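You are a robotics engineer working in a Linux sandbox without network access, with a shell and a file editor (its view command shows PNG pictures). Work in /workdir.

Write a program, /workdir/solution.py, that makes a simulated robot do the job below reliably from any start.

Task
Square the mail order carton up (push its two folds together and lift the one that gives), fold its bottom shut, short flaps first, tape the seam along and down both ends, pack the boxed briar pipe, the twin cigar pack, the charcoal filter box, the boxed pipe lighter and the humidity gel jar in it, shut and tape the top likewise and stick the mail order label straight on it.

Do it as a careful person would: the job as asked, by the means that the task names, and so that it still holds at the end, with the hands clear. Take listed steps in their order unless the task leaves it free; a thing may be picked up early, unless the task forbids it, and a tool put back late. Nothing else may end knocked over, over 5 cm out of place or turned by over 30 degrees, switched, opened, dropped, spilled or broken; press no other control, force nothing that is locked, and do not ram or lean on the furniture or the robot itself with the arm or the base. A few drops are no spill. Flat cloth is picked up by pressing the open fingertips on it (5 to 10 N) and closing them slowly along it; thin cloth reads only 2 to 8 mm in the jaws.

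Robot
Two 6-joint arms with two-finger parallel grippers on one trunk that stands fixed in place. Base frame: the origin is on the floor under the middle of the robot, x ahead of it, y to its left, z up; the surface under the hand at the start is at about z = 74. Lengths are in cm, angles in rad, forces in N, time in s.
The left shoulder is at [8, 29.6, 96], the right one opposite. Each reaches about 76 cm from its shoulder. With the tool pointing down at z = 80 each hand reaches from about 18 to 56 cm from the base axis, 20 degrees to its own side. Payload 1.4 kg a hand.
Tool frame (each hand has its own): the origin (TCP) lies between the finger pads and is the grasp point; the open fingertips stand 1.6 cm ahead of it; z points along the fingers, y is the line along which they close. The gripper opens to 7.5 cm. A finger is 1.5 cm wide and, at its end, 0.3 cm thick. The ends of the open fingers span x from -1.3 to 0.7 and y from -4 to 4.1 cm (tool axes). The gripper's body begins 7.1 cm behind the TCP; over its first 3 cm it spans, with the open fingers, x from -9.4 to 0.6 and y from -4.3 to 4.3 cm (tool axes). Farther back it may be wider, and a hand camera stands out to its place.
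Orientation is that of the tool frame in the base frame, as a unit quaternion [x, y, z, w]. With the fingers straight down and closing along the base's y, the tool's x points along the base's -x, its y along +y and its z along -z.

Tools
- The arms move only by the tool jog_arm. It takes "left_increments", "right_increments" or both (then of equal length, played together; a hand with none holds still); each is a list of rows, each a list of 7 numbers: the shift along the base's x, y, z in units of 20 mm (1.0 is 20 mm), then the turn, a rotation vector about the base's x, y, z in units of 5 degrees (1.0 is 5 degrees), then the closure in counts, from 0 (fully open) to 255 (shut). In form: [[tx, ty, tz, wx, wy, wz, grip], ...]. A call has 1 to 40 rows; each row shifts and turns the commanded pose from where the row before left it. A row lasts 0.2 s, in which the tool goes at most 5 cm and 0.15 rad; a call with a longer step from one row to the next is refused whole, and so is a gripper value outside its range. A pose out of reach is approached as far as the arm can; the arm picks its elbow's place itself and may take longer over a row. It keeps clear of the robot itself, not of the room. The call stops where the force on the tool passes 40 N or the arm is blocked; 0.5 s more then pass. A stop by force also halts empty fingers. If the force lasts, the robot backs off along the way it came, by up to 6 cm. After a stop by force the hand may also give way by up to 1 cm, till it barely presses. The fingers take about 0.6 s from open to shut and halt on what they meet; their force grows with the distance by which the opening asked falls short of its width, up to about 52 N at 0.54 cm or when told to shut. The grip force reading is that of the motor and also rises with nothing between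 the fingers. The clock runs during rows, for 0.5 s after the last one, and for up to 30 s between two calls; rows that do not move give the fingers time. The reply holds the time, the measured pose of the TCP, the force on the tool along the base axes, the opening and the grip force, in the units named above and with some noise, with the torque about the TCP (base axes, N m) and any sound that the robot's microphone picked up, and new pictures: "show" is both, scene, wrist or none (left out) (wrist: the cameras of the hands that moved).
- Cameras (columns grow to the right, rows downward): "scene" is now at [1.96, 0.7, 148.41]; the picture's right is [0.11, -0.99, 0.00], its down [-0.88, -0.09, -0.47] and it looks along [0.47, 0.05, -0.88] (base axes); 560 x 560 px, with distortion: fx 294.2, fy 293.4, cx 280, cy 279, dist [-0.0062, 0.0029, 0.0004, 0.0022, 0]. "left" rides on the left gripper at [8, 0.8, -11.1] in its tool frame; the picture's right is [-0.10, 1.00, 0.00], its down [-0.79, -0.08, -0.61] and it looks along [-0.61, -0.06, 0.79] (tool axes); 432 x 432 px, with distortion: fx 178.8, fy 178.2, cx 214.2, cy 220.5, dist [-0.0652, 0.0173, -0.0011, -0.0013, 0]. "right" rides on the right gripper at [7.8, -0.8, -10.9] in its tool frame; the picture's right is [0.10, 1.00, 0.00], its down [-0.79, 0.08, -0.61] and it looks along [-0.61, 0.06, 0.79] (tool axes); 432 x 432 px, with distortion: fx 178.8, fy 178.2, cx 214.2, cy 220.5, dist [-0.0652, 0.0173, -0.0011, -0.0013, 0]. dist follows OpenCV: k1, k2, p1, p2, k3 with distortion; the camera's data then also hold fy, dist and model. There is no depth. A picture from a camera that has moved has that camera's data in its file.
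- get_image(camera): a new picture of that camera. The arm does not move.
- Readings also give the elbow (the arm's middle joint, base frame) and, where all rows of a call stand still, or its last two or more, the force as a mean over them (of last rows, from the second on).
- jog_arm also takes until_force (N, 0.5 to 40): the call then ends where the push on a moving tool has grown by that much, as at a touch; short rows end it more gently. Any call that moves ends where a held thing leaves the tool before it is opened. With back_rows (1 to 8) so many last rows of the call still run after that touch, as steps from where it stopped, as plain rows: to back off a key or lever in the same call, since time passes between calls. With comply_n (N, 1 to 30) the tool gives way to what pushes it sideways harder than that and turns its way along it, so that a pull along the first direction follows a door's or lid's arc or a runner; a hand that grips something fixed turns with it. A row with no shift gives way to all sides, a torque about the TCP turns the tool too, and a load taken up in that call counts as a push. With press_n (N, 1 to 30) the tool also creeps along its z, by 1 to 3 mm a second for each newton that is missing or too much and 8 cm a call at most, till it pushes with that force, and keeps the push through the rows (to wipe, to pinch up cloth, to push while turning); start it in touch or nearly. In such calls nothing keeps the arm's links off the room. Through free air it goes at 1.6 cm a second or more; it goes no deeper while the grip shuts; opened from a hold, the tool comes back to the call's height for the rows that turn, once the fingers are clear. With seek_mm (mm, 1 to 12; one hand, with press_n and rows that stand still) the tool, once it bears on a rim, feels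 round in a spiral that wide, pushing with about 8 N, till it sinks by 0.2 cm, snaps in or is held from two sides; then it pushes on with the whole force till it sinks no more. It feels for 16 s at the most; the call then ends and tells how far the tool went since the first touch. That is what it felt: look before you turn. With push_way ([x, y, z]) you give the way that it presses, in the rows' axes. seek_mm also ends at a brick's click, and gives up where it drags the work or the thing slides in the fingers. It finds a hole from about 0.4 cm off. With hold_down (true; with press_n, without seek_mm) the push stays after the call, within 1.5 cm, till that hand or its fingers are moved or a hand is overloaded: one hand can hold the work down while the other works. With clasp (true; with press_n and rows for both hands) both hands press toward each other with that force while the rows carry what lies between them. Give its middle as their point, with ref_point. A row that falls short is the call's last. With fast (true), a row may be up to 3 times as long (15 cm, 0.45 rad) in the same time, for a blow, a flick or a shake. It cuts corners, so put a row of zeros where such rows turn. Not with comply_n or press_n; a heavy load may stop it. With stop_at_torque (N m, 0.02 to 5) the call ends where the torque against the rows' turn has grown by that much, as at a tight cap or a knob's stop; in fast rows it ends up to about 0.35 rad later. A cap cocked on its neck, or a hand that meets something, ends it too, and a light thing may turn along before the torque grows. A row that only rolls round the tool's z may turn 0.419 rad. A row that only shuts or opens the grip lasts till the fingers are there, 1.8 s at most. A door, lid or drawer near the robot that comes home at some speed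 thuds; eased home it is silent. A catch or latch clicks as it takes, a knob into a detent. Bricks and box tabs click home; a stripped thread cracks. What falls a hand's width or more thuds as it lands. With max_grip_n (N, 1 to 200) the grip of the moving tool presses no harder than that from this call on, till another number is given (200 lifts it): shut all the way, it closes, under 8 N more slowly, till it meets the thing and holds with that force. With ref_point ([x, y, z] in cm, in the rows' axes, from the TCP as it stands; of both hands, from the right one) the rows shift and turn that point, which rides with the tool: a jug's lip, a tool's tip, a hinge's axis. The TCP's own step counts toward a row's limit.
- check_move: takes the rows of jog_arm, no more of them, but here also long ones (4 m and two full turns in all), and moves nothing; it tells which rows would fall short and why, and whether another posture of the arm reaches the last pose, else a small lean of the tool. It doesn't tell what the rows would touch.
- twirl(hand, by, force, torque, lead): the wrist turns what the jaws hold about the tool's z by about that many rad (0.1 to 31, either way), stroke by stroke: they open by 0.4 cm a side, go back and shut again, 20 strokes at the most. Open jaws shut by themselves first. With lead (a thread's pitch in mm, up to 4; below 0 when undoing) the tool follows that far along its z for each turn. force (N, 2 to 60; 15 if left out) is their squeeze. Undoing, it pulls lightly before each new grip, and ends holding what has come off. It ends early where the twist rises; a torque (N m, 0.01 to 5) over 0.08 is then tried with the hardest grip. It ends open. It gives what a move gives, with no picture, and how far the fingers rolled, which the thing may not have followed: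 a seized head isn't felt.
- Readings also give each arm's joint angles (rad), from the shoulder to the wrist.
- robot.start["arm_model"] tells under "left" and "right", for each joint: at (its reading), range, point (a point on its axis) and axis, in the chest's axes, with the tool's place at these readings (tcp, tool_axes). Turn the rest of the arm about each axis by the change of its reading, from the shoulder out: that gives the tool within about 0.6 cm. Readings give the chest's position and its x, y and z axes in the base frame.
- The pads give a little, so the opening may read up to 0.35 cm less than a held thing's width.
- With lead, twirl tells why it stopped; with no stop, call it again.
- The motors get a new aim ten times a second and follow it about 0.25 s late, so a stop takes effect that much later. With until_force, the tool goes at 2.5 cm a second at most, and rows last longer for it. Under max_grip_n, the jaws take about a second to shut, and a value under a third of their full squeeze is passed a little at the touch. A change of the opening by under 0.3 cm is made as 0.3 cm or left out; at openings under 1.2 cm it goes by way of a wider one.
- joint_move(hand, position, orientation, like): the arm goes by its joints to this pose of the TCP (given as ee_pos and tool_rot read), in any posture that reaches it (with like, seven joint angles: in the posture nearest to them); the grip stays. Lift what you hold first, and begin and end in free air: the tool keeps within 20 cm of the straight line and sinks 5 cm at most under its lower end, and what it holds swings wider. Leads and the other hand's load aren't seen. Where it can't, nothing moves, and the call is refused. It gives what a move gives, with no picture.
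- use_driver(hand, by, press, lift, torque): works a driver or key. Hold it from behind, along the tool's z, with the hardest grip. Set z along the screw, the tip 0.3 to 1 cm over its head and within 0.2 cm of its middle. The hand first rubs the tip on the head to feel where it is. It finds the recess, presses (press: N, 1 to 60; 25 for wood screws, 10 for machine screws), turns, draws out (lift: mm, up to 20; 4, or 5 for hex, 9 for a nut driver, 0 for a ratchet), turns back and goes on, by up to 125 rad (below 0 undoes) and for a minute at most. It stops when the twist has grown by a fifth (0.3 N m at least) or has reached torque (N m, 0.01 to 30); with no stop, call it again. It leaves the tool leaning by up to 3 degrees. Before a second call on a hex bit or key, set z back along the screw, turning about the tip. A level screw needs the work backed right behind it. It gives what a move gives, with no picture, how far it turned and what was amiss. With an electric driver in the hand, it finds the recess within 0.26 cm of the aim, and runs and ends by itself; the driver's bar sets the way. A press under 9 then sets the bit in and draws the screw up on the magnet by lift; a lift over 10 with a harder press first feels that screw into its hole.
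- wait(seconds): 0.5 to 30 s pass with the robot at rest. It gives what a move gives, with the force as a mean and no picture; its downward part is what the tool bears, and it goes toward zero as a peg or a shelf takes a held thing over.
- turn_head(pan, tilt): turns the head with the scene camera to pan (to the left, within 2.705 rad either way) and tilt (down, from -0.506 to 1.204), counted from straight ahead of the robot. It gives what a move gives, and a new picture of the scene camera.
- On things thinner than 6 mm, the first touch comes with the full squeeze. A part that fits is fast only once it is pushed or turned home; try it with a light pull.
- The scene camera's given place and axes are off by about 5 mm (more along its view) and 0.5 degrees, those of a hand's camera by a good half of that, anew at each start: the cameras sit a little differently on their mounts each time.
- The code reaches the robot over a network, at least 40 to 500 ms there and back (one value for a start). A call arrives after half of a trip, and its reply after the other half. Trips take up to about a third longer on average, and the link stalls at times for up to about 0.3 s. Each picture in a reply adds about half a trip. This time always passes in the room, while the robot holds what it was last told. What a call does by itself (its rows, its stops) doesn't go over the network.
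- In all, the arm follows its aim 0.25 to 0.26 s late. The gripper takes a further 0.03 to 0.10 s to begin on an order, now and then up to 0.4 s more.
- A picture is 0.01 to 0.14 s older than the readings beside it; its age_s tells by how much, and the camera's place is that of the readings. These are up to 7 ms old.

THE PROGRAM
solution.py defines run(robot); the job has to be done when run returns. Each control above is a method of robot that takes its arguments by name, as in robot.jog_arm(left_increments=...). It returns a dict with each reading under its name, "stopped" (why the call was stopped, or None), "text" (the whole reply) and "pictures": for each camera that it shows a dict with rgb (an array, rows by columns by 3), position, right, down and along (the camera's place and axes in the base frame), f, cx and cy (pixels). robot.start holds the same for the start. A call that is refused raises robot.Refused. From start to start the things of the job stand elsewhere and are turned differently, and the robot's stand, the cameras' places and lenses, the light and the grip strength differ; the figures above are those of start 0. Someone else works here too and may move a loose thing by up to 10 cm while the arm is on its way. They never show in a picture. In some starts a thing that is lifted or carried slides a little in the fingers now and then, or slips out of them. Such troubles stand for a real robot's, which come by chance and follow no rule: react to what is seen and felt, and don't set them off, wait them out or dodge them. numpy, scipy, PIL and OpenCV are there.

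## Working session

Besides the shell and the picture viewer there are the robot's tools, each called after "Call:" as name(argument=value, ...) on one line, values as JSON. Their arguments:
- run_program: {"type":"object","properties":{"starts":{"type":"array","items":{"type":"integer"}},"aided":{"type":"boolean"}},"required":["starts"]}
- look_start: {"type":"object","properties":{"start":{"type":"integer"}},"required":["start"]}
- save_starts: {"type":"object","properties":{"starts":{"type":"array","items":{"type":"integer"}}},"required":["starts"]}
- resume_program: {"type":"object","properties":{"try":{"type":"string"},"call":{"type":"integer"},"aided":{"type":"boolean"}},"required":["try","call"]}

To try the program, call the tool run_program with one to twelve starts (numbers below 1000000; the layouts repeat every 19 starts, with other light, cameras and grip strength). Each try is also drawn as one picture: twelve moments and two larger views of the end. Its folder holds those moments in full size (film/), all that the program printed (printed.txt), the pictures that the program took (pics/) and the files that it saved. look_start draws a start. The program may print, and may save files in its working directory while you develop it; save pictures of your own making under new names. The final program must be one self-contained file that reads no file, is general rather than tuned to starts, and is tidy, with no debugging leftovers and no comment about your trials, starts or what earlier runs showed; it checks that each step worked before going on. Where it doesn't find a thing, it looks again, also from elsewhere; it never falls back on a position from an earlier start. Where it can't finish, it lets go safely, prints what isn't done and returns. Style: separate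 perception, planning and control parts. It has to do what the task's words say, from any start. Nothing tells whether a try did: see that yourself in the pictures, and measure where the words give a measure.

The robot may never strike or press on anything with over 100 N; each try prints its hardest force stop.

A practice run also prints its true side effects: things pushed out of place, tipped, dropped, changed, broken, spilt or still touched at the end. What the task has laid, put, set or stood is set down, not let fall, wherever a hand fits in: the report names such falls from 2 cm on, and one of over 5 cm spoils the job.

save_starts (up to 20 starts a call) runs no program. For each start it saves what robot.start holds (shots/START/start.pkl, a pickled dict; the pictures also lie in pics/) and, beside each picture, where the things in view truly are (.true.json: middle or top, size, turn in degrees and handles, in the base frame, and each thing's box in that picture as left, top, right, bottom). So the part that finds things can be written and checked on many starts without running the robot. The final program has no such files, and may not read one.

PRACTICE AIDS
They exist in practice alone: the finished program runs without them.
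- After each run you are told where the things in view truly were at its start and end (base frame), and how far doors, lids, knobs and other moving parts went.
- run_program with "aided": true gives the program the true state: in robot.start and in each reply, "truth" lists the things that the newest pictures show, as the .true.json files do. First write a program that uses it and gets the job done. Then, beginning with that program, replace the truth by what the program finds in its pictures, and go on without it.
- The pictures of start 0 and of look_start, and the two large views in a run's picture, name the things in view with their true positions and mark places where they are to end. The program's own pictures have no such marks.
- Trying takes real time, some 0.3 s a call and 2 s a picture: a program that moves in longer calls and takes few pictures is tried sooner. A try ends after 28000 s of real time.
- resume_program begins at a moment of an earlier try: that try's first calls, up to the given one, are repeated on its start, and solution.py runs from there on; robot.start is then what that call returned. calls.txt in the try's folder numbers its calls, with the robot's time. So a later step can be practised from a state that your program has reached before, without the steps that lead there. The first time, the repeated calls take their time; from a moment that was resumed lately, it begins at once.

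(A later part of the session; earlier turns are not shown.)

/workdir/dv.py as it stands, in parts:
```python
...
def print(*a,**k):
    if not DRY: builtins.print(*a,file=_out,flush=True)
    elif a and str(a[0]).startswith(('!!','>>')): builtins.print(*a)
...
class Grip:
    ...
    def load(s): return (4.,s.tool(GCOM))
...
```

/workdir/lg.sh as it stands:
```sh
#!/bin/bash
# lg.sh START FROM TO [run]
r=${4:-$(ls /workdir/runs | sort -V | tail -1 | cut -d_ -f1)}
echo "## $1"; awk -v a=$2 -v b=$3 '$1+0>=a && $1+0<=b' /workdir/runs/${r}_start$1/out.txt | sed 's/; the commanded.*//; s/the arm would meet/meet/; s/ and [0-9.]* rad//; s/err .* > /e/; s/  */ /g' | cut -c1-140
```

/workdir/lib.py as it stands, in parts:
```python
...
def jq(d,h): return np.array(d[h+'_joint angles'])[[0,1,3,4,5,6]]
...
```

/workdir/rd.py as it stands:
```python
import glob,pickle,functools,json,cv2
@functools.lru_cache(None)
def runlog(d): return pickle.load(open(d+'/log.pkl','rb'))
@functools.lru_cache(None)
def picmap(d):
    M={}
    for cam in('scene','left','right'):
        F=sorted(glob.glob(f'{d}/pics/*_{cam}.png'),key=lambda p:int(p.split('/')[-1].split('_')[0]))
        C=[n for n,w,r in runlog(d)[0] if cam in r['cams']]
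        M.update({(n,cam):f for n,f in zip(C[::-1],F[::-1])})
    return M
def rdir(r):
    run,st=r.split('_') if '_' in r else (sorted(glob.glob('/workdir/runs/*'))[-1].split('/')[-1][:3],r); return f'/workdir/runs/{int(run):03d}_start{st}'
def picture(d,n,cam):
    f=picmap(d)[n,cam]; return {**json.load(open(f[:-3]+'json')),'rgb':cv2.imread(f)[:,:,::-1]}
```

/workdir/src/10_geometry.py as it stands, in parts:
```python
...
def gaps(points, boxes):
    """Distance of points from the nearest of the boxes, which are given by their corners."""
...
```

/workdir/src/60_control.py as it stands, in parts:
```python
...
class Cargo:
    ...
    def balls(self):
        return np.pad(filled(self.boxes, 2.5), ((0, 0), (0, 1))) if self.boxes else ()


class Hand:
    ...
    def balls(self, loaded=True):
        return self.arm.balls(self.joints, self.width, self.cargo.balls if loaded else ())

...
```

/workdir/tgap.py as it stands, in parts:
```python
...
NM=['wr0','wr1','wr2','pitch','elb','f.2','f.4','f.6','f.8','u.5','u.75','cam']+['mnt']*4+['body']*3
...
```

Call:
run_program(starts=[6,12], aided=true)

```text
start 6: the program ran to its end; ended at 1520 s after 564 calls; force stops 0; side effects: none; picture: runs/069_start6/film.png
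truly, at the start (base frame, cm): mail order carton middle [47.5, -6.1, 74.2], turned -66.0 degrees; boxed briar pipe middle [71.6, 19.8, 75.9], turned 85.0 degrees; mail order carton inside top [43.4, -7.9, 82.8], turned -66.0 degrees; twin cigar pack middle [68.7, -0.6, 75.3], turned 82.0 degrees; charcoal filter box middle [52.1, 18.3, 75.7], turned -137.0 degrees; boxed pipe lighter middle [41.7, 35.7, 75.4], turned 104.0 degrees; humidity gel jar middle [51.3, 30.2, 75.9], turned -9.0 degrees; mail order label middle [66.1, -38.1, 81.5], turned -120.0 degrees; mail order carton right bottom flap middle [47.6, -28.9, 74.5], turned to -0.0 degrees (shut 90.0, open 0.0); mail order carton back bottom flap middle [45.7, -25.4, 75.2], turned to 0.0 degrees (shut 90.0, open 0.0); red tape gun middle [54.0, -56.3, 76.9], turned -16.0 degrees
truly, at the end (base frame, cm): mail order carton middle [51.9, -1.5, 79.2], turned -30.0 degrees; boxed briar pipe middle [48.9, -13.5, 76.6], turned 151.0 degrees; twin cigar pack middle [51.7, -8.3, 76.0], turned 152.0 degrees; charcoal filter box middle [50.1, -7.4, 79.0], turned 150.0 degrees; boxed pipe lighter middle [47.6, -12.4, 79.8], turned 149.0 degrees; humidity gel jar middle [55.8, -10.4, 79.3], turned 55.0 degrees; mail order label middle [48.9, -6.0, 84.5], turned -120.0 degrees
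truly, parts that move: mail order carton right bottom flap turns from 90 (shut) to 0 (open) degrees: -0 at the start, -0 to 147.9 on the way, 89.7 at the end; mail order carton back bottom flap turns from 90 (shut) to 0 (open) degrees: 0 at the start, -7 to 90.2 on the way, 90 at the end; mail order carton back wall turns from 90 (shut) to 0 (open) degrees: 178 at the start, 70 to 178 on the way, 90.6 at the end; mail order carton front bottom flap turns from 90 (shut) to 0 (open) degrees: 0 at the start, 0 to 90.3 on the way, 90 at the end; mail order carton left bottom flap turns from 90 (shut) to 0 (open) degrees: 0 at the start, 0 to 132.2 on the way, 89.7 at the end; mail order carton back top flap turns from 90 (shut) to 0 (open) degrees: 0 at the start, -1.8 to 90.3 on the way, 90.1 at the end; mail order carton left wall turns from 90 (shut) to 0 (open) degrees: 2 at the start, 2 to 110 on the way, 89.4 at the end; mail order carton left top flap turns from 90 (shut) to 0 (open) degrees: 0 at the start, -2 to 113.8 on the way, 89.8 at the end

start 12: the program ran to its end; ended at 1066 s after 499 calls; force stops 0; side effects: none; picture: runs/069_start12/film.png
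truly, at the start (base frame, cm): mail order carton middle [34.0, -8.7, 74.2], turned -100.0 degrees; boxed briar pipe middle [57.9, 16.9, 75.9], turned 105.0 degrees; mail order carton inside top [29.6, -8.0, 82.8], turned -100.0 degrees; twin cigar pack middle [44.7, 14.8, 75.3], turned -104.0 degrees; charcoal filter box middle [33.4, 10.9, 75.7], turned 151.0 degrees; boxed pipe lighter middle [59.3, 3.3, 75.4], turned -159.0 degrees; humidity gel jar middle [29.4, 21.6, 75.9], turned -65.0 degrees; mail order label middle [44.4, -47.6, 81.5], turned -100.0 degrees; mail order carton back wall middle [31.0, -25.5, 75.2], turned to 178.0 degrees (shut 90.0, open 0.0); mail order carton back top flap middle [40.3, -27.1, 75.2], turned to 0.0 degrees (shut 90.0, open 0.0); mail order carton front top flap middle [43.2, -10.4, 74.2], turned to 0.0 degrees (shut 90.0, open 0.0); mail order carton left wall middle [34.7, -4.8, 74.9], turned to 2.0 degrees (shut 90.0, open 0.0); mail order carton left top flap middle [43.5, -6.3, 74.9], turned to 0.0 degrees (shut 90.0, open 0.0); mail order carton back bottom flap middle [21.8, -23.9, 75.2], turned to 0.0 degrees (shut 90.0, open 0.0); mail order carton front bottom flap middle [24.7, -7.1, 74.2], turned to 0.0 degrees (shut 90.0, open 0.0); mail order carton left bottom flap middle [25.8, -3.2, 74.9], turned to 0.0 degrees (shut 90.0, open 0.0)
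truly, at the end (base frame, cm): mail order carton middle [48.6, -6.2, 79.2], turned -52.0 degrees; boxed briar pipe middle [41.7, -16.1, 76.6], turned 128.0 degrees; twin cigar pack middle [46.4, -12.7, 76.0], turned 128.0 degrees; charcoal filter box middle [44.7, -10.8, 79.0], turned 128.0 degrees; boxed pipe lighter middle [40.3, -14.5, 79.8], turned 128.0 degrees; humidity gel jar middle [49.2, -16.3, 79.3], turned -12.0 degrees; mail order label middle [44.2, -9.1, 84.6], turned -141.0 degrees; red tape gun middle [26.5, -57.8, 76.9], turned 5.0 degrees; label feeder middle [47.0, -48.1, 77.7], turned -100.0 degrees
truly, parts that move: mail order carton back wall turns from 90 (shut) to 0 (open) degrees: 178 at the start, 70.3 to 178 on the way, 91.4 at the end; mail order carton back top flap turns from 90 (shut) to 0 (open) degrees: 0 at the start, -0.8 to 90.3 on the way, 90.2 at the end; mail order carton front top flap turns from 90 (shut) to 0 (open) degrees: 0 at the start, -2.8 to 90.3 on the way, 90.2 at the end; mail order carton left wall turns from 90 (shut) to 0 (open) degrees: 2 at the start, 2 to 109.7 on the way, 88.6 at the end; mail order carton left top flap turns from 90 (shut) to 0 (open) degrees: 0 at the start, -1.4 to 119.5 on the way, 90 at the end; mail order carton back bottom flap turns from 90 (shut) to 0 (open) degrees: 0 at the start, -6.4 to 90.3 on the way, 90 at the end; mail order carton front bottom flap turns from 90 (shut) to 0 (open) degrees: 0 at the start, 0 to 90.3 on the way, 90 at the end; mail order carton left bottom flap turns from 90 (shut) to 0 (open) degrees: 0 at the start, 0 to 137.9 on the way, 89.7 at the end
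```

```bash
cd /workdir; cat end.sh; ./end.sh 069
```

```text
#!/bin/bash
r=${1:-$(ls /workdir/runs | sort -V | tail -1 | cut -d_ -f1)}
for d in $(ls -d /workdir/runs/${r}_start* | sort -V); do echo "## $(basename $d) $(grep ===== $d/out.txt | tail -1) | $(grep square_up $d/out.txt | grep -oE ' W[0-9]+' | tail -2 | tr -d '\n')"; grep -E 'END|PRINT' $d/out.txt | cut -c1-130; done
## 069_start6 548 ===== 14 put the tape gun back |  W110 W45
65 PRINT Trouble: the pipe box is not in the fingers.
147 PRINT Trouble: the fingers have slid over the folds.
564 END ok
## 069_start12 498 ===== 14 put the tape gun back |  W110 W44
94 PRINT Trouble: the right arm is hemmed in.
110 PRINT Trouble: the right arm is hemmed in.
499 END ok
```

```bash
cd /workdir && ./lg.sh 6 56 70 069; echo; ./lg.sh 6 140 150 069; echo; ./lg.sh 12 86 128 069
```

```text
## 6
56 draw_neare71 
57 draw_neare72 L(-0.0,0.2,-0.6) 
59 plan stage63 l 1.1 -42 -4 18 0
62 CONFIRM pipe box 1 (66.8,19.1,-84.4) pip(0.2,0.1,-0.4)
63 stage63/pick136 L(1.0,-0.5,3.2) 
64 stage63/pick137 L(0.9,-0.5,2.9) 
65 stage63/pick138 L(2.1,-0.3,2.0)w0.00 
65 PRINT Trouble: the pipe box is not in the fingers.
66 attempt32/let_go205 L(0.4,-0.1,0.1) 
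67 attempt32/back_off216 L(-0.0,0.0,-1.4) 
69 plan draw_neare69 l 0.1 52 90

## 6
144 CONFIRM flat carton 1 (44.2,-7.6,30.1) 
145 crack_fold103 L(0.2,0.0,-0.0) R(0.1,0.1,1.0) 
146 crack_fold104 L(0.3,-0.3,0.2) 
147 crack_fold105 L(1.5,-0.9,1.5) R(-3.6,6.1,1.1) 
147 PRINT Trouble: the fingers have slid over the folds.
148 attempt32/let_go205 L(-0.1,0.2,-0.2) 
149 attempt32/back_off216 L(0.0,-0.2,-0.1) 
150 attempt32/back_off216 R(-0.2,0.1,-0.7) 

## 12
89 CONFIRM flat carton 1 (33.9,-8.8,-10.1) 
90 crack_fold103 L(0.1,0.2,0.0) R(0.1,-0.2,-0.0) 
91 crack_fold104 L(-0.1,-0.1,-0.0) R(-0.1,0.2,-0.1) 
92 crack_fold105 L(0.2,-0.0,-0.1) R(0.0,0.6,0.0) row 7: meet the robot's body; short by 1.2 cm 
93 crack_fold105 L(0.2,-0.3,-0.0) row 1: meet the robot's body; short by 2.9 cm 
94 crack_fold108 row 1: meet the robot's body; short by 3.4 cm 
94 PRINT Trouble: the right arm is hemmed in.
95 attempt32/let_go205 L(0.2,0.3,-0.2) 
96 attempt32/back_off216 L(0.1,0.1,-0.2) 
97 attempt32/back_off216 R(0.1,-0.0,-0.2) 
100 plan crack_fold101 l 0.0 0 0 45 0
100 plan crack_fold101 r 0.2 0 0 35 0
105 CONFIRM flat carton 1 (34.1,-8.7,-10.5) 
106 crack_fold103 L(0.3,0.0,0.1) R(0.0,0.0,-0.0) 
107 crack_fold104 L(-0.0,0.1,-0.1) 
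108 crack_fold105 L(-0.1,0.0,-0.1) R(-0.1,0.7,0.1) row 7: meet the robot's body; short by 1.0 cm 
109 crack_fold105 L(-0.2,-0.3,-0.0) row 1: meet the robot's body; short by 2.5 cm 
110 crack_fold108 row 1: meet the robot's body; short by 3.2 cm 
110 PRINT Trouble: the right arm is hemmed in.
111 attempt32/let_go205 L(0.2,0.3,-0.1) R(0.5,-0.4,-0.1) 
112 attempt32/back_off216 L(0.0,0.1,-0.0) 
113 attempt32/back_off216 R(0.2,-0.3,-0.3) 
116 plan crack_fold101 l 0.0 0 0 45 0
116 plan crack_fold101 r 0.2 0 0 35 0
121 CONFIRM flat carton 1 (34.1,-8.8,-10.5) 
122 crack_fold103 L(0.0,0.1,-0.0) R(0.3,-0.2,0.0) 
123 crack_fold104 
124 crack_fold105 L(0.2,0.1,-0.0) R(-0.2,0.9,0.2) row 7: meet the robot's body; short by 1.2 cm 
125 crack_fold105 L(-0.1,-0.5,0.0) R(-0.3,0.3,-0.1) row 1: meet the robot's body; short by 2.7 cm 
126 crack_fold108 L(-0.1,-0.6,0.2) R(0.3,0.7,0.2) 
127 crack_fold112 L(-0.1,-0.8,0.2) R(0.2,0.9,0.4) 
128 crack_fold114 L(0.1,-0.1,0.0) R(0.2,-1.8,-0.3) 
```

```bash
cd /workdir && cat src/40_planning.py | sed -n 1,110p; grep -n "TRUNK\|PLATE" src/*.py | head; cat tgap.py; sed -n 92p runs/069_start12/calls.txt | cut -c1-600
```

```text
# ======================================================================================
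# Planning: routes, styles and places
# ======================================================================================

DOABLE, HOPELESS = 2.0, 12.0


def shortfall(value, wanted):
    """0 where there is as much as wanted, 1 where there is none, and growing fast below that."""
    return np.maximum(1 - value / wanted, 0) ** 2


def ball_gaps(centres, other):
    """Distance of points from the nearest of the balls, which are given as centres and radii."""
    sizes = np.ceil(2 * other[1]) / 2
    return np.min([cKDTree(other[0][sizes == size]).query(centres, distance_upper_bound=size + 12)[0] - size
                   for size in np.unique(sizes)], 0).clip(max=12)


def plan_route(arm, start, goal, opening, cargo, obstacles, other):
    """Postures that lead from start to goal clear of everything, or None."""
    def room(joints):
        centres, radii = arm.balls(joints, opening, cargo)
        return (np.min([gaps(centres, obstacles), centres[..., 2] - TABLE_Z, ball_gaps(centres, other) - 2], 0) - radii).min(-1)

    ends = np.array([start, goal])
    end_room = room(ends)

    def free(joints):
        away = np.abs(joints[:, None] - ends).max(-1)
        return room(joints) > np.minimum((end_room + 3 * away).min(-1) - 0.4, 1.8)

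    def passable(first, second):
        return free(np.linspace(first, second, int(np.abs(second - first).max() / 0.04) + 2)).all()

    if passable(start, goal):
        return [goal]
    chance = np.random.default_rng(0)
    seeds = start + np.clip(chance.uniform(-0.4, 1.4, (260, 1)), 0, 1) * (goal - start)
    seeds += chance.normal(0, (0.3, 0.3, 0.3, 0.5, 0.4, 0.5), (260, 6)) * chance.uniform(0.1, 1.3, (260, 1))
    seeds[:, 1] -= chance.uniform(0, 0.4, 260)
    tcps, axes, _, _ = arm.chain(ends)
    escapes = [arm.reach(Aim(tcp + up * Z - back * tool[:, 2], tool, ref=ZERO))
               for tcp, tool in zip(tcps, axes) for up, back in ((4, 0), (9, 0), (0, 5), (6, 6), (14, 4))]
    nodes = np.clip(np.vstack([escapes, seeds]), arm.low + 0.03, arm.high - 0.03)
    nodes = np.vstack([ends, nodes[free(nodes)][:90]])
    lengths = cdist(nodes, nodes, "minkowski", p=2, w=(6, 6, 4, 1, 1, 0.7)) ** 1.15
    for _ in range(300):
        distances, before = dijkstra(lengths, indices=1, return_predecessors=True)
        if np.isinf(distances[0]):
            break
        path = [0]
        while path[-1] != 1:
            path.append(before[path[-1]])
        blocked = [(i, j) for i, j in zip(path, path[1:]) if not passable(nodes[i], nodes[j])]
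        if not blocked:
            return list(nodes[path[1:]])
        for i, j in blocked:
            lengths[i, j] = lengths[j, i] = 0
    return None


class Way(dict):
    """A gesture's aims by part, in one style and at one place."""

    def __init__(self, parts, style, place):
        super().__init__({part: [aim.put(place) for aim in aims] for part, aims in parts.items()})
        self.parts, self.style, self.place = parts, style, place

    def at(self, place):
        return Way(self.parts, self.style, place)

    def gliding(self, part, place):
        """The last aim of a part, as it rides with the thing to another place."""
        return [self.parts[part][-1].put(self.place.toward(place, share)) for share in np.linspace(0, 1, 5)]


class Gesture:
    """What one hand does to a thing, told in the thing's frame, in each of several styles.

    build(**style) gives the gesture's parts as {name: [aims]}. Of the values that a
    choice may take, the earlier ones are preferred.
    """

    def __init__(self, hand, build, cargo=(), **choices):
        self.hand, self.cargo = hand, cargo
        self.styles = [dict(zip(choices, values)) for values in itertools.product(*choices.values())]
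        self.costs = np.array([0.03 * sum(ranks) for ranks in itertools.product(*(range(len(c)) for c in choices.values()))])
        self.ways = [build(**style) for style in self.styles]
        self.rated = list(self.ways[0])

    def only(self, *parts, costs=None):
        """The gesture as rated by some of its parts, or with other costs for its styles."""
        other = copy.copy(self)
        other.rated, other.costs = parts or self.rated, self.costs if costs is None else costs
        return other

    def in_style(self, style):
        return self.only(costs=np.where(np.arange(len(self.ways)) == style, 0, np.inf))

    def table(self, name, styles):
        return np.array([[getattr(aim, name) for part in self.rated for aim in self.ways[k][part]] for k in styles])

    def postures(self, arm, places, styles):
        """Joint angles and the cost of reaching them, by place and style."""
        turns = rot_z(np.array([place.yaw for place in places]))[:, None, None]
        origins = np.array([(place.x, place.y, place.z) for place in places])[:, None, None]
        tcps = (turns @ self.table("tcp", styles)[..., None])[..., 0] + origins
        joints, margins = arm.posture(tcps, turns @ self.table("axes", styles))
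        slack = 0.43 * (joints[..., 2] - 0.24) ** 2
src/25_things.py:8:PLATE = corners((-20, 15), (-42, 42), (87.5, 89))
src/25_things.py:9:TRUNK = [corners((-20, 16.5), (-43, 43), (70, 90)), corners((-7, -0.3), (-3.5, 3.5), (90, 150)),
src/35_world.py:88:        return self.bounds(but) + self.table.put(walls) + TRUNK + self.boards * carton
src/40_planning.py:127:        costs[styles] += shortfall((gaps(told, TRUNK[:1]) - radii).min((1, 2)) + 0.3, 1.3)
src/50_layout.py:36:    costs = np.array([gesture.only("set").rate(arm, slot.sub(yaw=yaw), TRUNK, carton.solids) for yaw in turns])
src/60_control.py:219:        return view.without([PLATE], 3) if camera == "scene" else view
"""tgap.py RUN_START:call ...: closest balls between the arms + drawing"""
import sys,lib,pickle,glob
from lib import *
from rd import *
NM=['wr0','wr1','wr2','pitch','elb','f.2','f.4','f.6','f.8','u.5','u.75','cam']+['mnt']*4+['body']*3
def draw(B,extra=()):
    ims=[]
    for ax in((1,0,2),(1,2,0)):
        S=4; im=np.full((300,400,3),255,np.uint8)
        f=lambda p:(int((50-p[1])*S),int(((70-p[0]) if ax[1]==0 else (140-p[2]))*S))
        for so in extra: cv2.polylines(im,[cv2.convexHull(np.int32([f(p) for p in so]))],True,(150,100,40))
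        for (c,r),col in zip(B,((0,0,255),(255,0,0))):
            for p,q in zip(c,r): cv2.circle(im,f(p),int(q*S),col,1,cv2.LINE_AA)
        ims.append(im)
    return np.vstack(ims)
def pairs(B,n=3):
    G=cdist(B[0][0],B[1][0])-B[0][1][:,None]-B[1][1]; nm=lambda i:NM[i] if i<len(NM) else 'h%d'%i
    return [f'{nm(i)}-{nm(j)} {G[i,j]:.1f}' for i,j in zip(*np.unravel_index(np.argsort(G.ravel())[:n],G.shape))]
if __name__=='__main__':
  ims=[]
  for a in sys.argv[1:]:
    r,c=a.split(':'); d=rdir(r); n,D,H=pickle.load(open(sorted(glob.glob(d+'/ck*.pkl'))[-1],'rb'))
    rep=[x for x in runlog(d)[0] if x[0]==int(c)][0][2]
    B=[H[h].arm.balls(jq(rep,h)+H[h].arm.offsets,rep[h+'_grip_width']) for h in SIDE]
    print(a,pairs(B),jq(rep,LEFT),jq(rep,RIGHT)); ims.append(caption(draw(B),a))
  grid(ims,4)
92 205.7 s jog_arm
```

```bash
cd /workdir && cat src/15_arm.py; cat rd.py
```

```text
# ======================================================================================
# Arm model
# ======================================================================================

LEFT, RIGHT = "left", "right"
SIDE = {LEFT: 1.0, RIGHT: -1.0}
TIP = np.array([0.0, 0.0, 1.6])
WIDE, SHUT = 7.5, 0.0
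JOINT_LOW = np.array([-2.55, -1.5, 0.42, -1.52, 0.2, -2.04])
JOINT_HIGH = np.array([3.0, 2.03, 2.9, 1.52, 2.95, 2.04])
SERVO_STIFFNESS = np.array([80.0, 80.0, 80.0, 10.0, 10.0, 10.0])


@dataclass
class Aim:
    """The tool point `ref` is at `point` and pushes there with `force` and `moment`."""
    point: np.ndarray
    axes: np.ndarray
    opening: float = SHUT
    force: np.ndarray = field(default_factory=ZERO.copy)
    ref: np.ndarray = field(default_factory=TIP.copy)
    moment: np.ndarray = field(default_factory=ZERO.copy)

    @property
    def tcp(self):
        return self.point - self.axes @ self.ref

    def but(self, **changes):
        return replace(self, **changes)

    def moved(self, shift):
        return self.but(point=self.point + shift)

    def backed(self, distance):
        return self.moved(-distance * self.axes[:, 2])

    def put(self, place):
        """The aim in the base frame, if it is told in that of a place."""
        rotation = rot_z(place.yaw)
        return self.but(point=place.at(*self.point), axes=rotation @ self.axes,
                        force=rotation @ self.force, moment=rotation @ self.moment)

    def relaxed(self):
        return self.but(force=ZERO, moment=ZERO)

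    def about(self, ref):
        """The same aim, told for another tool point."""
        shift = self.axes @ np.subtract(ref, self.ref)
        return self.but(point=self.point + shift, ref=ref, moment=self.moment - np.cross(shift / 100, self.force))

    def time_to(self, other, speed):
        turned = np.degrees(norm(to_rotvec(other.axes @ self.axes.T)))
        return max(norm(self.about(other.ref).point - other.point) / speed, turned / 33, norm(other.force - self.force) / 20)

    def toward(self, other, part):
        start = self.about(other.ref)

        def blend(name):
            return getattr(start, name) * (1 - part) + getattr(other, name) * part

        axes = from_rotvec(to_rotvec(other.axes @ start.axes.T) * part) @ start.axes
        return other.but(point=blend("point"), axes=axes, force=blend("force"), moment=blend("moment"))


@functools.lru_cache(maxsize=None)
def hand_balls(side, opening):
    """Balls (x, y, z, radius) that fill the gripper and its camera, in tool axes."""
    balls = [(8.1, 0.8 * side, -12.1, 2.0)]
    balls += [(x, 0, -12.1, 0.9) for x in (0, 1.8, 3.6, 5.4)]
    balls += [(-4.4, 0, z, 3.1) for z in (-10.5, -14, -17)]
    balls += [(x, y, -8.1, 1.1) for x in (-8.5, -6.4, -4.4, -2.4, -0.3) for y in (-3.3, 3.3)]
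    balls += [(x, y, -8.1, 1.1) for x in (-8.5, -0.3) for y in (-1.1, 1.1)]
    for z, heel in ((1.4, -1.0), (0.4, -2.0), (-0.8, -3.2), (-2.2, -4.5), (-3.9, -6.2), (-6.1, -9.4)):
        radius = min(0.15 + 0.135 * (1.6 - z), 1.1)
        for x in np.linspace(0.65 - radius, heel + radius, 2 + int(-heel / 4)):
            balls += [(x, s * (opening / 2 + radius), z, radius) for s in (-1, 1)]
    return np.array(balls)


class Arm:
    """Kinematics of one arm, whose true joint angles are its readings plus offsets."""

    LINKS = np.array([[0, 0, 0], [2, 0, 0], [0, 0, 26.4], [-6, 0, 24.5], [0, 0, 7.4], [0, 0, 0]])

    def __init__(self, hand, offsets=np.zeros(6), shift=ZERO):
        self.hand, self.side, self.offsets, self.shift = hand, SIDE[hand], offsets, shift
        self.shoulder = np.array([6.0, 30.0 * self.side, 96.0]) + shift
        self.low, self.high = JOINT_LOW + offsets, JOINT_HIGH + offsets

    def shrinkage(self, line):
        """The share by which the line from shoulder to wrist is shorter: a stretched arm loses its shift."""
        gain = unit(line) @ self.shift + 0.5 * self.shift.any()
        return np.interp(norm(line), (44, 48.5, 51), (0, 0.3, 0.85)) * gain / norm(line)

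    def chain(self, joints):
        """TCP, tool axes, joint places and joint axes, for one posture or an array of them."""
        rotation = np.broadcast_to(np.eye(3), joints.shape[:-1] + (3, 3))
        point, points, axes = self.shoulder, [], []
        for k, axis in enumerate((-self.side * Z, Y, Y, Y, -self.side * X, Y)):
            point = point + rotation @ self.LINKS[k]
            if k == 3:
                point = point - (point - points[1]) * self.shrinkage(point - points[1])[..., None]
            points.append(point)
            axes.append(rotation @ axis)
            rotation = rotation @ turn(axis, joints[..., k])
        tcp = point + rotation @ np.array([4.4, -16.63 * self.side, 0])
        return tcp, rotation @ rot_x(90 * self.side), np.stack(points, -2), np.stack(axes, -2)

    def posture(self, tcp, axes):
        """Joint angles for tool poses, and how far (rad) they are inside their ranges."""
        wrist = tcp - 4.4 * axes[..., 0] - 16.63 * axes[..., 2] - self.shoulder
        azimuth = np.arctan2(wrist[..., 1], wrist[..., 0])
        local = turn(Z, -azimuth) @ axes
        pitch = (np.arctan2(local[..., 0, 2], local[..., 2, 2]) + 1.25) % (2 * np.pi) - 1.25
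        out = norm(wrist[..., :2]) - 2 - 7.4 * np.sin(pitch)
        up = wrist[..., 2] - 7.4 * np.cos(pitch)
        line = wanted = np.stack([out * np.cos(azimuth), out * np.sin(azimuth), up], -1)
        for _ in range(3):
            line = wanted / (1 - self.shrinkage(line))[..., None]
        upper, fore = 26.4, np.hypot(6, 24.5)
        stretch = (norm(line) ** 2 - upper ** 2 - fore ** 2) / (2 * upper * fore)
        bend = np.arccos(np.clip(stretch, -1, 1))
        lift = np.arctan2(out, up) - np.arctan2(fore * np.sin(bend), upper + fore * np.cos(bend))
        elbow = bend + np.arctan2(6, 24.5)
        across = np.cos(pitch)[..., None] * local[..., 0, :] - np.sin(pitch)[..., None] * local[..., 2, :]
        joints = np.stack([-self.side * azimuth, lift, elbow, pitch - lift - elbow,
                           np.arccos(np.clip(-self.side * local[..., 1, 2], -1, 1)),
                           self.side * np.arctan2(across[..., 1], across[..., 0])], -1)
        return joints, self.margin(joints) - np.maximum(np.abs(stretch) - 1, 0)

    def margin(self, joints):
        return np.minimum(joints - self.low, self.high - joints).min(-1)

    def strain(self, joints, point, force, moment=ZERO):
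        """How far (rad) the joints have to be told beyond their places to give a push."""
        _, _, points, axes = self.chain(joints)
        torques = np.cross((point[..., None, :] - points) / 100, force[..., None, :]) + moment[..., None, :]
        return (torques * axes).sum(-1) / SERVO_STIFFNESS

    def reach(self, aim):
        """Joint angles for an aim; at a joint's end the tool leans, but keeps its point."""
        joints, _ = self.posture(aim.tcp, aim.axes)
        strain = self.strain(joints, aim.point, aim.force, aim.moment)
        low, high = self.low - np.minimum(strain, 0), self.high - np.maximum(strain, 0)
        if np.all((joints >= low) & (joints <= high)):
            return joints
        for _ in range(6):
            joints = np.clip(joints, low, high)
            tcp, tool, points, axes = self.chain(joints)
            point = tcp + tool @ aim.ref
            miss = np.r_[aim.point - point, 1.5 * to_rotvec(aim.axes @ tool.T)]
            slopes = np.vstack([np.cross(axes, point - points).T, 1.5 * axes.T])
            bounds = np.maximum(low - joints, -0.25), np.minimum(high - joints, 0.25)
            joints = joints + lsq_linear(slopes, miss, bounds, method="bvls").x
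        return joints

    def balls(self, joints, opening, cargo=()):
        """Centres and radii of balls that fill the arm, the hand and its cargo."""
        tcp, tool, points, axes = self.chain(joints)
        hand = np.vstack([hand_balls(self.side, round(opening, 1)), np.reshape(cargo, (-1, 4))])
        shoulder, elbow, pitch, wrist = (points[..., k, :] for k in (1, 2, 3, 4))
        links = [(wrist + self.side * k * axes[..., 4, :], 3.4) for k in (0, 3.5, 6.5)] + [(pitch, 4.2)]
        links += [(elbow + k * (pitch - elbow), 3.9) for k in (0, 0.2, 0.4, 0.6, 0.8)]
        links += [(shoulder + k * (elbow - shoulder), 4.3) for k in (0.5, 0.75)]
        centres = [np.stack([link[0] for link in links], -2), tcp[..., None, :] + hand[:, :3] @ tool.swapaxes(-1, -2)]
        return np.concatenate(centres, -2), np.r_[[link[1] for link in links], hand[:, 3]]


import glob,pickle,functools,json,cv2
@functools.lru_cache(None)
def runlog(d): return pickle.load(open(d+'/log.pkl','rb'))
@functools.lru_cache(None)
def picmap(d):
    M={}
    for cam in('scene','left','right'):
        F=sorted(glob.glob(f'{d}/pics/*_{cam}.png'),key=lambda p:int(p.split('/')[-1].split('_')[0]))
        C=[n for n,w,r in runlog(d)[0] if cam in r['cams']]
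        M.update({(n,cam):f for n,f in zip(C[::-1],F[::-1])})
    return M
def rdir(r):
    run,st=r.split('_') if '_' in r else (sorted(glob.glob('/workdir/runs/*'))[-1].split('/')[-1][:3],r); return f'/workdir/runs/{int(run):03d}_start{st}'
def picture(d,n,cam):
    f=picmap(d)[n,cam]; return {**json.load(open(f[:-3]+'json')),'rgb':cv2.imread(f)[:,:,::-1]}
```

```bash
cd /workdir && sed -n 110,178p src/40_planning.py; cat > t1.py <<'EOF'
from tgap import *
d=rdir('069_12'); n,D,H=pickle.load(open(sorted(glob.glob(d+'/ck*.pkl'))[-1],'rb'))
for c in (91,92,93,94,124,125,126):
    rep=[x for x in runlog(d)[0] if x[0]==c][0][2]
    q=jq(rep,RIGHT); A=Arm(RIGHT); C,r=A.balls(q,0); g=gaps(C,TRUNK[:1])-r; i=g.argmin(); print(c,q.round(2),NM[i] if i<len(NM) else i,C[i].round(1),g[i].round(1),'offs',np.degrees(H[RIGHT].arm.offsets).round(1))
EOF
python3 t1.py
```

```text
        slack = 0.43 * (joints[..., 2] - 0.24) ** 2
        return joints, shortfall(np.minimum(margins, slack).min(-1) + 0.05, 0.22)

    def rate(self, arm, place, obstacles=(), handled=(), other=None):
        """The cost of each style. The fingers may touch the table and what is handled, which yields once pushed."""
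        styles = np.flatnonzero(np.isfinite(self.costs))
        joints, reach = (values[0] for values in self.postures(arm, [place], styles))
        best = np.argsort(reach + self.costs[styles])[:120]
        styles, joints, costs = styles[best], joints[best], np.full(len(self.ways), np.inf)
        centres, radii = arm.balls(joints, self.table("opening", styles[:1]).max(), self.cargo)
        points, = place.put([self.table("point", styles)])
        near = np.minimum(gaps(centres, handled), centres[..., 2] - TABLE_Z) - radii
        near[norm(centres - points[:, :, None]) < 3.5 + self.table("opening", styles[:1]).max() / 4] = 9
        near[np.cumsum(norm(self.table("force", styles)), 1) > 0] = 9
        costs[styles] = (self.costs[styles] + reach[best] + shortfall(near.min((1, 2)) + 0.6, 1.6)
                         + shortfall((gaps(centres, obstacles) - radii).min((1, 2)), 2.0))
        told = centres + self.table("force", styles)[:, :, None] @ rot_z(place.yaw).T / 8
        costs[styles] += shortfall((gaps(told, TRUNK[:1]) - radii).min((1, 2)) + 0.3, 1.3)
        if other is not None:
            costs[styles] += shortfall((ball_gaps(centres, other) - radii).min((1, 2)) + 0.5, 3.0)
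        return costs

    def swept(self, arm, place, style):
        """Centres and radii of the balls of all rated postures."""
        centres, radii = arm.balls(self.postures(arm, [place], [style])[0][0, 0], SHUT, self.cargo)
        return centres.reshape(-1, 3), np.tile(radii, len(centres))

    def way(self, style, place):
        return Way(self.ways[style], style, place)


def spots_around(xs, ys, yaws):
    return [Place(*spot) for spot in itertools.product(xs, ys, yaws)]


def choose_place(spots, costs, demands, arms, obstacles, extra=None):
    """The spot, and its cost, at which the demanded gestures are done best.

    Each demand is a gesture and the offset of its frame from the spot; extra(spot) is a further cost.
    """
    likely = np.flatnonzero(costs < costs.min() + 3)
    rough = costs[likely]
    for gesture, offset in demands:
        styles = np.argsort(gesture.costs)[:72]
        reach = gesture.postures(arms[gesture.hand], [spots[k].sub(*offset) for k in likely], styles)[1]
        rough = rough + (reach + gesture.costs[styles]).min(1)
    best = np.inf, likely[0]
    for rank in np.argsort(rough)[:600]:
        k, cost = likely[rank], costs[likely[rank]]
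        if rough[rank] > best[0] - 0.03:
            break
        for gesture, offset in demands:
            if cost < best[0]:
                cost += gesture.rate(arms[gesture.hand], spots[k].sub(*offset), obstacles).min()
        best = min(best, (cost + (extra(spots[k]) if extra and cost < best[0] else 0), k))
    return spots[best[1]], best[0]


def footing(world, spots, boxes, obstacles, room=2.5, support=None):
    """The cost of standing something on each spot: it needs the table under it and room round it."""
    def everywhere(points):
        return points @ rot_z(np.array([spot.yaw for spot in spots])).swapaxes(1, 2) + [[(s.x, s.y, s.z)] for s in spots]

    points = filled(boxes, 4.0)
    feet = np.vstack(boxes) if support is None else support
    return (3 * shortfall(world.room_on_table(everywhere(feet)).min(1) + 1, 3.0)
            + 3 * shortfall(gaps(everywhere(points), obstacles).min(1), room))


91 [-0.7   0.64  2.06  0.72  1.03 -0.62] cam [ 18.3 -46.2  85.5] 1.7 offs [ 0.3 -0.1  0.2  3.   1.   0.4]
92 [-0.67  0.66  2.09  0.67  1.   -0.59] cam [ 18.6 -45.1  84.5] 0.9 offs [ 0.3 -0.1  0.2  3.   1.   0.4]
93 [-0.67  0.66  2.09  0.67  1.01 -0.59] cam [ 18.5 -45.2  84.5] 0.9 offs [ 0.3 -0.1  0.2  3.   1.   0.4]
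94 [-0.68  0.66  2.09  0.67  1.02 -0.59] cam [ 18.5 -45.3  84.5] 1.1 offs [ 0.3 -0.1  0.2  3.   1.   0.4]
124 [-0.67  0.66  2.09  0.68  1.   -0.58] cam [ 18.4 -44.8  84.7] 0.6 offs [ 0.3 -0.1  0.2  3.   1.   0.4]
125 [-0.68  0.66  2.09  0.67  1.02 -0.58] cam [ 18.3 -45.2  84.5] 0.9 offs [ 0.3 -0.1  0.2  3.   1.   0.4]
126 [-0.27  0.72  1.8   0.64  0.92 -0.12] u.5 [ 16.3 -32.9 105.9] 11.6 offs [ 0.3 -0.1  0.2  3.   1.   0.4]
```

```bash
cd /workdir && cat src/25_things.py; grep -h "left the fingers\|held thing" runs/06*/out.txt | cut -c1-140 | sort | uniq -c | sort -rn | head -8
```

```text
# ======================================================================================
# Perception: the things of the job
# ======================================================================================

LENGTH, WIDTH, WALL, FLAP, BOARD = 25.0, 17.0, 10.1, 8.6, 0.35
TABLE_SIZE, TABLE_RIM = np.array([70.0, 130.0]), 1.4
LABEL_LENGTH, LABEL_WIDTH, FEEDER_HEIGHT = 11.4, 7.6, 7.5
PLATE = corners((-20, 15), (-42, 42), (87.5, 89))
TRUNK = [corners((-20, 16.5), (-43, 43), (70, 90)), corners((-7, -0.3), (-3.5, 3.5), (90, 150)),
         corners((1, 11), (25, 35), (90, 98)), corners((1, 11), (-35, -25), (90, 98))]
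TABLE_TOP = corners(*[(-half, half) for half in TABLE_SIZE / 2 - TABLE_RIM], (0,))
LABEL = corners((-LABEL_LENGTH / 2, LABEL_LENGTH / 2), (-LABEL_WIDTH / 2, LABEL_WIDTH / 2), (0,))
PIPE, CIGARS, FILTERS, LIGHTER, JAR = GOODS = "pipe box", "cigar pack", "filter box", "lighter box", "gel jar"
FLAT, GUN, FEEDER, LEAFLET = "flat carton", "tape gun", "label feeder", "leaflet"


def tube_solids(shear=90.0, upper=(0, 0, 0, 0), lower=(0, 0, 0, 0)):
    """The carton's boards about its middle, the tube along z and the long walls along y.

    The flaps' bends are listed for the near, right, far and left wall.
    """
    skew = WIDTH / 2 * np.array([sind(shear), -cosd(shear), 0])
    folds = [LENGTH / 2 * a * Y + b * skew for a, b in ((1, -1), (-1, -1), (-1, 1), (1, 1))]
    solids = []
    for k in range(4):
        start, end = folds[k], folds[(k + 1) % 4]
        along, length = unit(end - start), norm(end - start)
        out = np.array([along[1], -along[0], 0])
        solids.append(start + corners((0, length), (0, BOARD), (-WALL / 2, WALL / 2)) @ [along, out, Z])
        for up, bend in ((Z, upper[k]), (-Z, lower[k])):
            hinge = start + BOARD / 2 * out + (WALL / 2 - 0.4 * (k % 2)) * up
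            axes = [along, cosd(bend) * out + sind(bend) * up, cosd(bend) * up - sind(bend) * out]
            solids.append(hinge + corners((0.3, length - 0.3), (-BOARD / 2, BOARD / 2), (0, FLAP)) @ axes)
    return solids


def lying_solids(shear, upper=(0, 0, 0, 0), lower=(0, 0, 0, 0)):
    """The carton lying on its near wall, about that wall's middle, its upper flaps toward -x."""
    lift = np.array([0, -WIDTH / 2 * cosd(shear), BOARD + WIDTH / 2 * sind(shear)])
    return [solid @ rot_y(-90).T + lift for solid in tube_solids(shear, upper, lower)]


def probes(xs, ys, zs, gap=1.0):
    """Points on a box's top, and pairs of points round it of which one shows what is beside it."""
    def spread(span, inset):
        return np.linspace(span[0] + inset, span[1] - inset, 5)

    ring = [(x, y) for x in spread(xs, gap) for y in (ys[0] - gap, ys[1] + gap)]
    ring += [(x, y) for y in spread(ys, gap) for x in (xs[0] - gap, xs[1] + gap)]
    return (corners(spread(xs, gap / 2), spread(ys, gap / 2), zs[1:]),
            np.array([[(x, y, z) for z in zs] for x, y in ring]))


@dataclass
class Shape:
    """How a thing looks: solids of one colour, its bounds and the probes that find it."""
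    colour: str
    solids: list
    bounds: list
    inside: np.ndarray
    outside: np.ndarray
    period: float = 360.0
    step: float = 1.0

    @property
    def size(self):
        return np.ptp(np.vstack(self.bounds), axis=0)

    @classmethod
    def box(cls, colour, length, width, height, **changes):
        spans = (-length / 2, length / 2), (-width / 2, width / 2), (0, height)
        return replace(cls(colour, [corners(*spans)], [corners(*spans)], *probes(*spans), 180.0), **changes)

    @classmethod
    def flat_carton(cls):
        spans = (-13.6, 13.6), (-LENGTH / 2 - WIDTH, LENGTH / 2), (0, 1.2)
        sheets = list(np.reshape(lying_solids(2.2), (4, -1, 3)))
        return cls("card", sheets, [corners(*spans)], *probes(*spans, gap=2.0), 180.0, 2.0)

    @classmethod
    def gun(cls):
        handle = (-15.3, -3.6), (-2.65, -0.65), (1.4, 4.4)
        bounds = [corners(*handle), corners((-1.8, 9), (-4.5, 6.3), (0, 5.8)), corners((9, 15.4), (-6.3, -2), (0, 5.8))]
        inside, outside = probes(*handle, gap=1.4)
        return cls("gun", [cylinder(3.6, 0.9, 5.4, (0.5, 5.3)), corners(*handle)], bounds,
                   np.vstack([inside, cylinder(3.6, 0.9, 4.6, (5.3,))]),
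                   np.vstack([outside, cylinder(3.6, 0.9, 6.6, (0, 5.3)).reshape(-1, 2, 3)]))

    @classmethod
    def feeder(cls):
        """About the middle of the label, which hangs over the feeder's front."""
        body = (-2.3, 8.5), (-5.8, 5.8), (0, FEEDER_HEIGHT)
        margins = np.vstack([corners((0, 2, 4, 6), (-4.8, 4.8), body[2][1:]), corners((7,), (-4, 0, 4), body[2][1:])])
        paper = corners((-1, 1, 3, 4.8), (-3, 0, 3), body[2][1:] * 2).reshape(-1, 2, 3)
        return cls("dark", [corners(*body)], [corners((-5.7, 8.5), (-6, 6), body[2])], margins,
                   np.vstack([paper, probes(*body, gap=1.5)[1]]), 180.0)

    @classmethod
    def leaflet(cls):
        """It leans back and shows three rows of brown drawings."""
        drawings = [(23, y) for y in (15.5, 5.2, -5.2, -15.5)] + [(14, y) for y in (15.3, 5, -5)] + [(6.5, 10), (6.5, -10)]
        blanks = [(up, y) for up in (23, 14) for y in (10.3, 0, -10.3)] + [(14, -15.5), (6, 0), (6, 18), (6, -18)]
        blanks += [(19, y) for y in (15.5, 5.2, -5.2, -15.5)] + [(10, 12), (10, -12), (0.5, 10), (0.5, -10)]

        def on_face(spots):
            return np.array([[(up * sind(25) - 9.6, y + aside, up * cosd(25)) for aside in (-1, 1)] for up, y in spots])

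        sheet = corners((0, 6), (-21, 21), (0, 29.5)) @ rot_y(25).T - 9.6 * X
        return cls("cream", [sheet[:4]], [sheet], on_face(drawings).reshape(-1, 3), on_face(blanks), 45.0)


SHAPES = {
    FLAT: Shape.flat_carton(),
    GUN: Shape.gun(),
    FEEDER: Shape.feeder(),
    PIPE: Shape.box("green", 14.0, 4.8, 3.8),
    JAR: Shape.box("yellow", 4.9, 4.9, 3.9, solids=[cylinder(0, 0, 2.45, (2.9, 3.9))], period=10.0),
    FILTERS: Shape.box("blue", 7.0, 4.5, 3.5),
    LIGHTER: Shape.box("red", 6.5, 4.2, 2.8),
    LEAFLET: Shape.leaflet(),
    CIGARS: Shape.box("ivory", 14.0, 4.4, 2.6),
}


def outline_terms(view, name, place):
    terms = [(view, place.put(SHAPES[name].solids), SHAPES[name].colour)]
    return terms + [(view, place.put([LABEL + FEEDER_HEIGHT * Z]), "white")] * (name == FEEDER)


def find_table(view):
    """The table by its white top and its thin wooden rim."""
    def boxed(image, grow):
        return cv2.boxFilter(image, -1, tuple(int(size) + grow for size in TABLE_SIZE[::-1]), normalize=False,
                             borderType=cv2.BORDER_CONSTANT)

    xs, ys = np.meshgrid(np.arange(-20, 125.0), np.arange(-125, 125.0), indexing="ij")
    guesses = []
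    for yaw in np.arange(-60, 60, 1.5):
        points = np.stack([xs, ys, 0 * xs + TABLE_Z], -1) @ rot_z(yaw).T
        pixels = view.project(points)
        wood, white = (view.sample(view.mask(colour) * (1 - view.hidden), pixels) for colour in ("cream", "white"))
        rim = cv2.morphologyEx(wood, cv2.MORPH_TOPHAT, np.ones((5, 5))) * cv2.dilate(white, np.ones((5, 5)))
        scores = boxed(rim, 3) - boxed(rim, -5) + 0.03 * boxed(white, -3)
        guesses.append((scores.max(), *points.reshape(-1, 3)[scores.argmax(), :2], yaw))
    fit = fit_outlines(lambda values: [(view, Place(*values).put([TABLE_TOP]), "white")], max(guesses)[1:], (3, 3, 3))
    return Place(*fit.values) if fit.support > 0.35 else None


def find_thing(view, name, table, known=(), near=None):
    """The rough place of a thing. Searches the table, or the surroundings of `near`, but not what the known solids cover."""
    shape = SHAPES[name]
    free = 1 - view.without(known).hidden
    evidence = (2 * view.mask(shape.colour) - 1) * free - 0.3 * (1 - free)
    spots, = table.put([corners(*(np.arange(-half, half, shape.step) for half in TABLE_SIZE / 2 - 2), (0,))])
    if near is not None:
        spots = spots[norm(spots - near.at()) < 16] + (near.z - TABLE_Z) * Z

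    def seen(points, yaw):
        places = spots[:, None] + points.reshape(-1, 3) @ rot_z(yaw).T
        return view.sample(evidence, view.project(places), -0.3).reshape(len(spots), *points.shape[:-1])

    spots = spots[np.argsort(-seen(shape.inside, table.yaw).mean(1))[:400]]
    yaws = table.yaw + np.arange(-shape.period / 2, shape.period / 2, 7.5)
    scores = np.array([seen(shape.inside, yaw).mean(1) - seen(shape.outside, yaw).min(2).mean(1) for yaw in yaws]) / 2
    turned, spot = np.unravel_index(scores.argmax(), scores.shape)
    return Place(*spots[spot, :2], yaws[turned], spots[spot, 2]) if scores.max() > 0.35 else None


def fit_thing(views, name, guess, others):
    """The place of a thing that lies within about 2 cm of the guess, among other boxes."""
    shape = SHAPES[name]
    views = [view.without_clutter(others, guess.put(shape.bounds), shape.colour) for view in views]
    widest = min(2 * view.focal[0] / norm(view.position - guess.at()) for view in views)
    fit = fit_outlines(lambda values: [term for view in views for term in outline_terms(view, name, Place(*values, guess.z))],
                       [*guess], (2, 2, 15), [reach for reach in (18, 13, 9) if reach < widest] + [6, 4, 3, 2, 2])
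    place = Place(*fit.values, guess.z)
    coloured = name in GOODS and any(view.share(shape.colour, *place.put([shape.inside])) > 0.85 for view in views)
    return place if fit.support > (0.2 if coloured else 0.45) and fit.spread[:2].max() < 0.6 else None


      1 97 stand_up131 R(-9.5,-0.6,-7.6) W50  stopped in row 5 (right hand): the held thing left the tool; the commanded pose is now the measured on
      1 97 stand_up125 R(-9.6,-0.7,-7.7) W51  stopped in row 5 (right hand): the held thing left the tool; the commanded pose is now the measured on
      1 85 stand_up130 R(0.2,0.1,0.1)w1.91 W46 fb-6  stopped in row 4 (right hand): the held thing left the tool; the commanded pose is now the meas
      1 79 stand_up82 R(-6.3,1.2,-5.4) fb-2  stopped in row 5 (right hand): the held thing left the tool; the commanded pose is now the measured one
      1 69 stand_up81 R(-0.1,0.1,-0.1)w1.35 fb-4  stopped in row 5 (right hand): the held thing left the tool; the commanded pose is now the measure
      1 67 stand_up124 R(0.1,-0.1,0.1)w1.90 W44 fb-6  stopped in row 4 (right hand): the held thing left the tool; the commanded pose is now the mea
      1 60 stand_up95 R(0.1,0.0,0.1)w1.90 W43 fb-6  stopped in row 4 (right hand): the held thing left the tool; the commanded pose is now the measu
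      1 59 stage63/go86 L(-2.5,-0.6,0.3)w2.65  stopped in row 40 (left hand): the held thing left the tool; the commanded pose is now the measured o
```

```bash
cd /workdir && sed -n 1,135p src/20_vision.py
```

```text
# ======================================================================================
# Perception: pictures and outline fitting
# ======================================================================================

# Ranges of hue, saturation and brightness, with the table's white as 1.
COLOURS = {
    "card": ((18, 48), (0.27, 1), (0.06, 9)),
    "tape": ((22, 44), (0.62, 1), (0.15, 9)),
    "red": ((-20, 14), (0.42, 1), (0.07, 9)),
    "gun": ((-20, 44), (0.5, 1), (0.15, 9)),
    "yellow": ((45, 66), (0.5, 1), (0.45, 9)),
    "green": ((68, 160), (0.25, 1), (0.06, 9)),
    "blue": ((205, 240), (0.15, 1), (0.12, 9)),
    "cream": ((-20, 62), (0.06, 0.6), (0.3, 9)),
    "ivory": ((-20, 62), (0.065, 0.31), (0.3, 9)),
    "dark": ((-60, 300), (0, 0.55), (0, 0.58)),
    "white": ((-60, 300), (0, 0.2), (0.58, 9)),
}

LETTERED = "red", "green", "blue", "yellow", "ivory"


class View:
    """A picture, balanced to the white of the room, with the camera that took it."""

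    def __init__(self, picture):
        self.position = np.array(picture["position"], float)
        self.axes = frame(np.array(picture["along"], float), np.array(picture["right"], float))
        self.focal = np.array([picture["f"], picture.get("fy", picture["f"])], float)
        self.centre = np.array([picture["cx"], picture["cy"]], float)
        self.distortion = np.array(picture.get("dist", np.zeros(5)), float)
        rgb = np.asarray(picture["rgb"], np.float32)
        self.rgb = (rgb / self.white_of(rgb)).astype(np.float32)
        self.light = self.rgb ** 2.2
        self.hsv = cv2.cvtColor(cv2.GaussianBlur(self.rgb, (0, 0), 0.6), cv2.COLOR_RGB2HSV)
        self.hidden = np.zeros(rgb.shape[:2], np.float32)
        self.masks = {}

    @staticmethod
    def white_of(rgb):
        pixels = rgb[::3, ::3].reshape(-1, 3) + 1
        level = pixels.mean(1)
        tint = np.log(pixels / level[:, None])
        bright = (level > np.percentile(level, 60)) & (pixels.max(1) < 255)
        cast = ZERO
        for radius in (0.25, 0.1, 0.05):
            near = bright & (norm(tint - cast) < radius)
            cast = np.median(tint[near], 0) if near.any() else cast
        return np.exp(cast + (0.012, 0, -0.012)) * np.percentile(level, 92)

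    def seen_from(self, position, axes):
        other = copy.copy(self)
        other.position, other.axes = position, axes
        return other

    def mask(self, colour):
        if colour not in self.masks:
            hue = (self.hsv[..., 0] + 60) % 360 - 60
            inside = np.ones(hue.shape, bool)
            for values, (low, high) in zip((hue, self.hsv[..., 1], self.hsv[..., 2]), COLOURS[colour]):
                inside &= (values >= low) & (values <= high)
            letters = int(0.45 * self.focal[0] / max(self.position[2] - TABLE_Z, 15)) * (colour in LETTERED)
            self.masks[colour] = cv2.morphologyEx(np.float32(inside), cv2.MORPH_CLOSE, np.ones((2 * letters + 1,) * 2))
        return self.masks[colour]

    def project(self, points):
        """Pixels of points; those far out of the field of view land outside the picture."""
        local = (points - self.position) @ self.axes
        depth = np.maximum(local[..., 2], 0.5 * norm(local[..., :2]) + 1e-6)
        x, y = local[..., 0] / depth, local[..., 1] / depth
        k1, k2, p1, p2, k3 = self.distortion
        r = x * x + y * y
        gain = 1 + r * (k1 + r * (k2 + r * k3))
        bent = np.stack([x * gain + 2 * p1 * x * y + p2 * (r + 2 * x * x),
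                         y * gain + 2 * p2 * x * y + p1 * (r + 2 * y * y)], -1)
        return bent * self.focal + self.centre

    def on_level(self, pixels, z):
        """Where the rays through pixels meet the height z."""
        flat = (np.asarray(pixels, float).reshape(-1, 1, 2) - self.centre) / self.focal
        flat = cv2.undistortPoints(flat, np.eye(3), self.distortion).reshape(-1, 2)
        rays = np.c_[flat, np.ones(len(flat))] @ self.axes.T
        return self.position + rays * (z - self.position[2]) / np.minimum(rays[:, 2:], -1e-3)

    @staticmethod
    def sample(image, pixels, outside=0.0):
        grid = np.asarray(pixels, np.float32)
        values = cv2.remap(image, grid.reshape(len(grid), -1, 2), None, cv2.INTER_LINEAR,
                           borderMode=cv2.BORDER_CONSTANT, borderValue=outside)
        return values.reshape(grid.shape[:-1] + image.shape[2:])

    def silhouette(self, solids, border=0):
        image = np.zeros_like(self.hidden)
        for solid in solids:
            cv2.fillConvexPoly(image, cv2.convexHull(np.int32(8 * self.project(solid))), 1, shift=3)
        return cv2.dilate(image, np.ones((2 * border + 1,) * 2))

    def without(self, solids, border=0):
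        """The view with all that lies behind the solids marked as hidden."""
        other = copy.copy(self)
        other.hidden = np.maximum(self.hidden, self.silhouette(solids, border))
        return other

    def without_clutter(self, boxes, thing, colour):
        """Hides the boxes that stand before a thing, and of those behind it what has its colour."""
        rays = np.linspace(self.position, np.vstack(thing), 70)[:-2]
        other = self.without([box for box in boxes if gaps(rays, [box]).min() < 1 and box[:, 2].max() > TABLE_Z + 2])
        alike = self.silhouette(boxes) * self.mask(colour) * (1 - self.silhouette(thing, 2))
        other.hidden = np.maximum(other.hidden, cv2.dilate(alike, np.ones((5, 5))))
        return other

    def without_balls(self, centres, radii):
        rays = centres - self.position
        front = (rays @ self.axes[:, 2] > 1) & (norm(rays) > 1.3 * radii)
        ring = cylinder(0, 0, 1, (0,))[::2]
        return self.without([self.position + ray + radius * ring @ frame(ray, self.axes[:, 0]).T
                             for ray, radius in zip(rays[front], radii[front])], 2)

    def visible(self, pixels):
        return self.sample(self.hidden, pixels, outside=1.0) < 0.01

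    def share(self, colour, points):
        """The share of the visible points that show a colour; NaN if few are visible."""
        pixels = self.project(points)
        seen = self.visible(pixels)
        return float(self.sample(self.mask(colour), pixels)[seen].mean()) if seen.mean() > 0.3 else np.nan


class Outline:
    """Points on the silhouette of convex solids, matched to the edges of a colour in a view."""

    def __init__(self, view, solids, colour, reach):
        self.first, self.second, self.part = self.trace(view, solids)
        self.count = 0
        self.normals = self.targets = np.zeros((0, 2))
```

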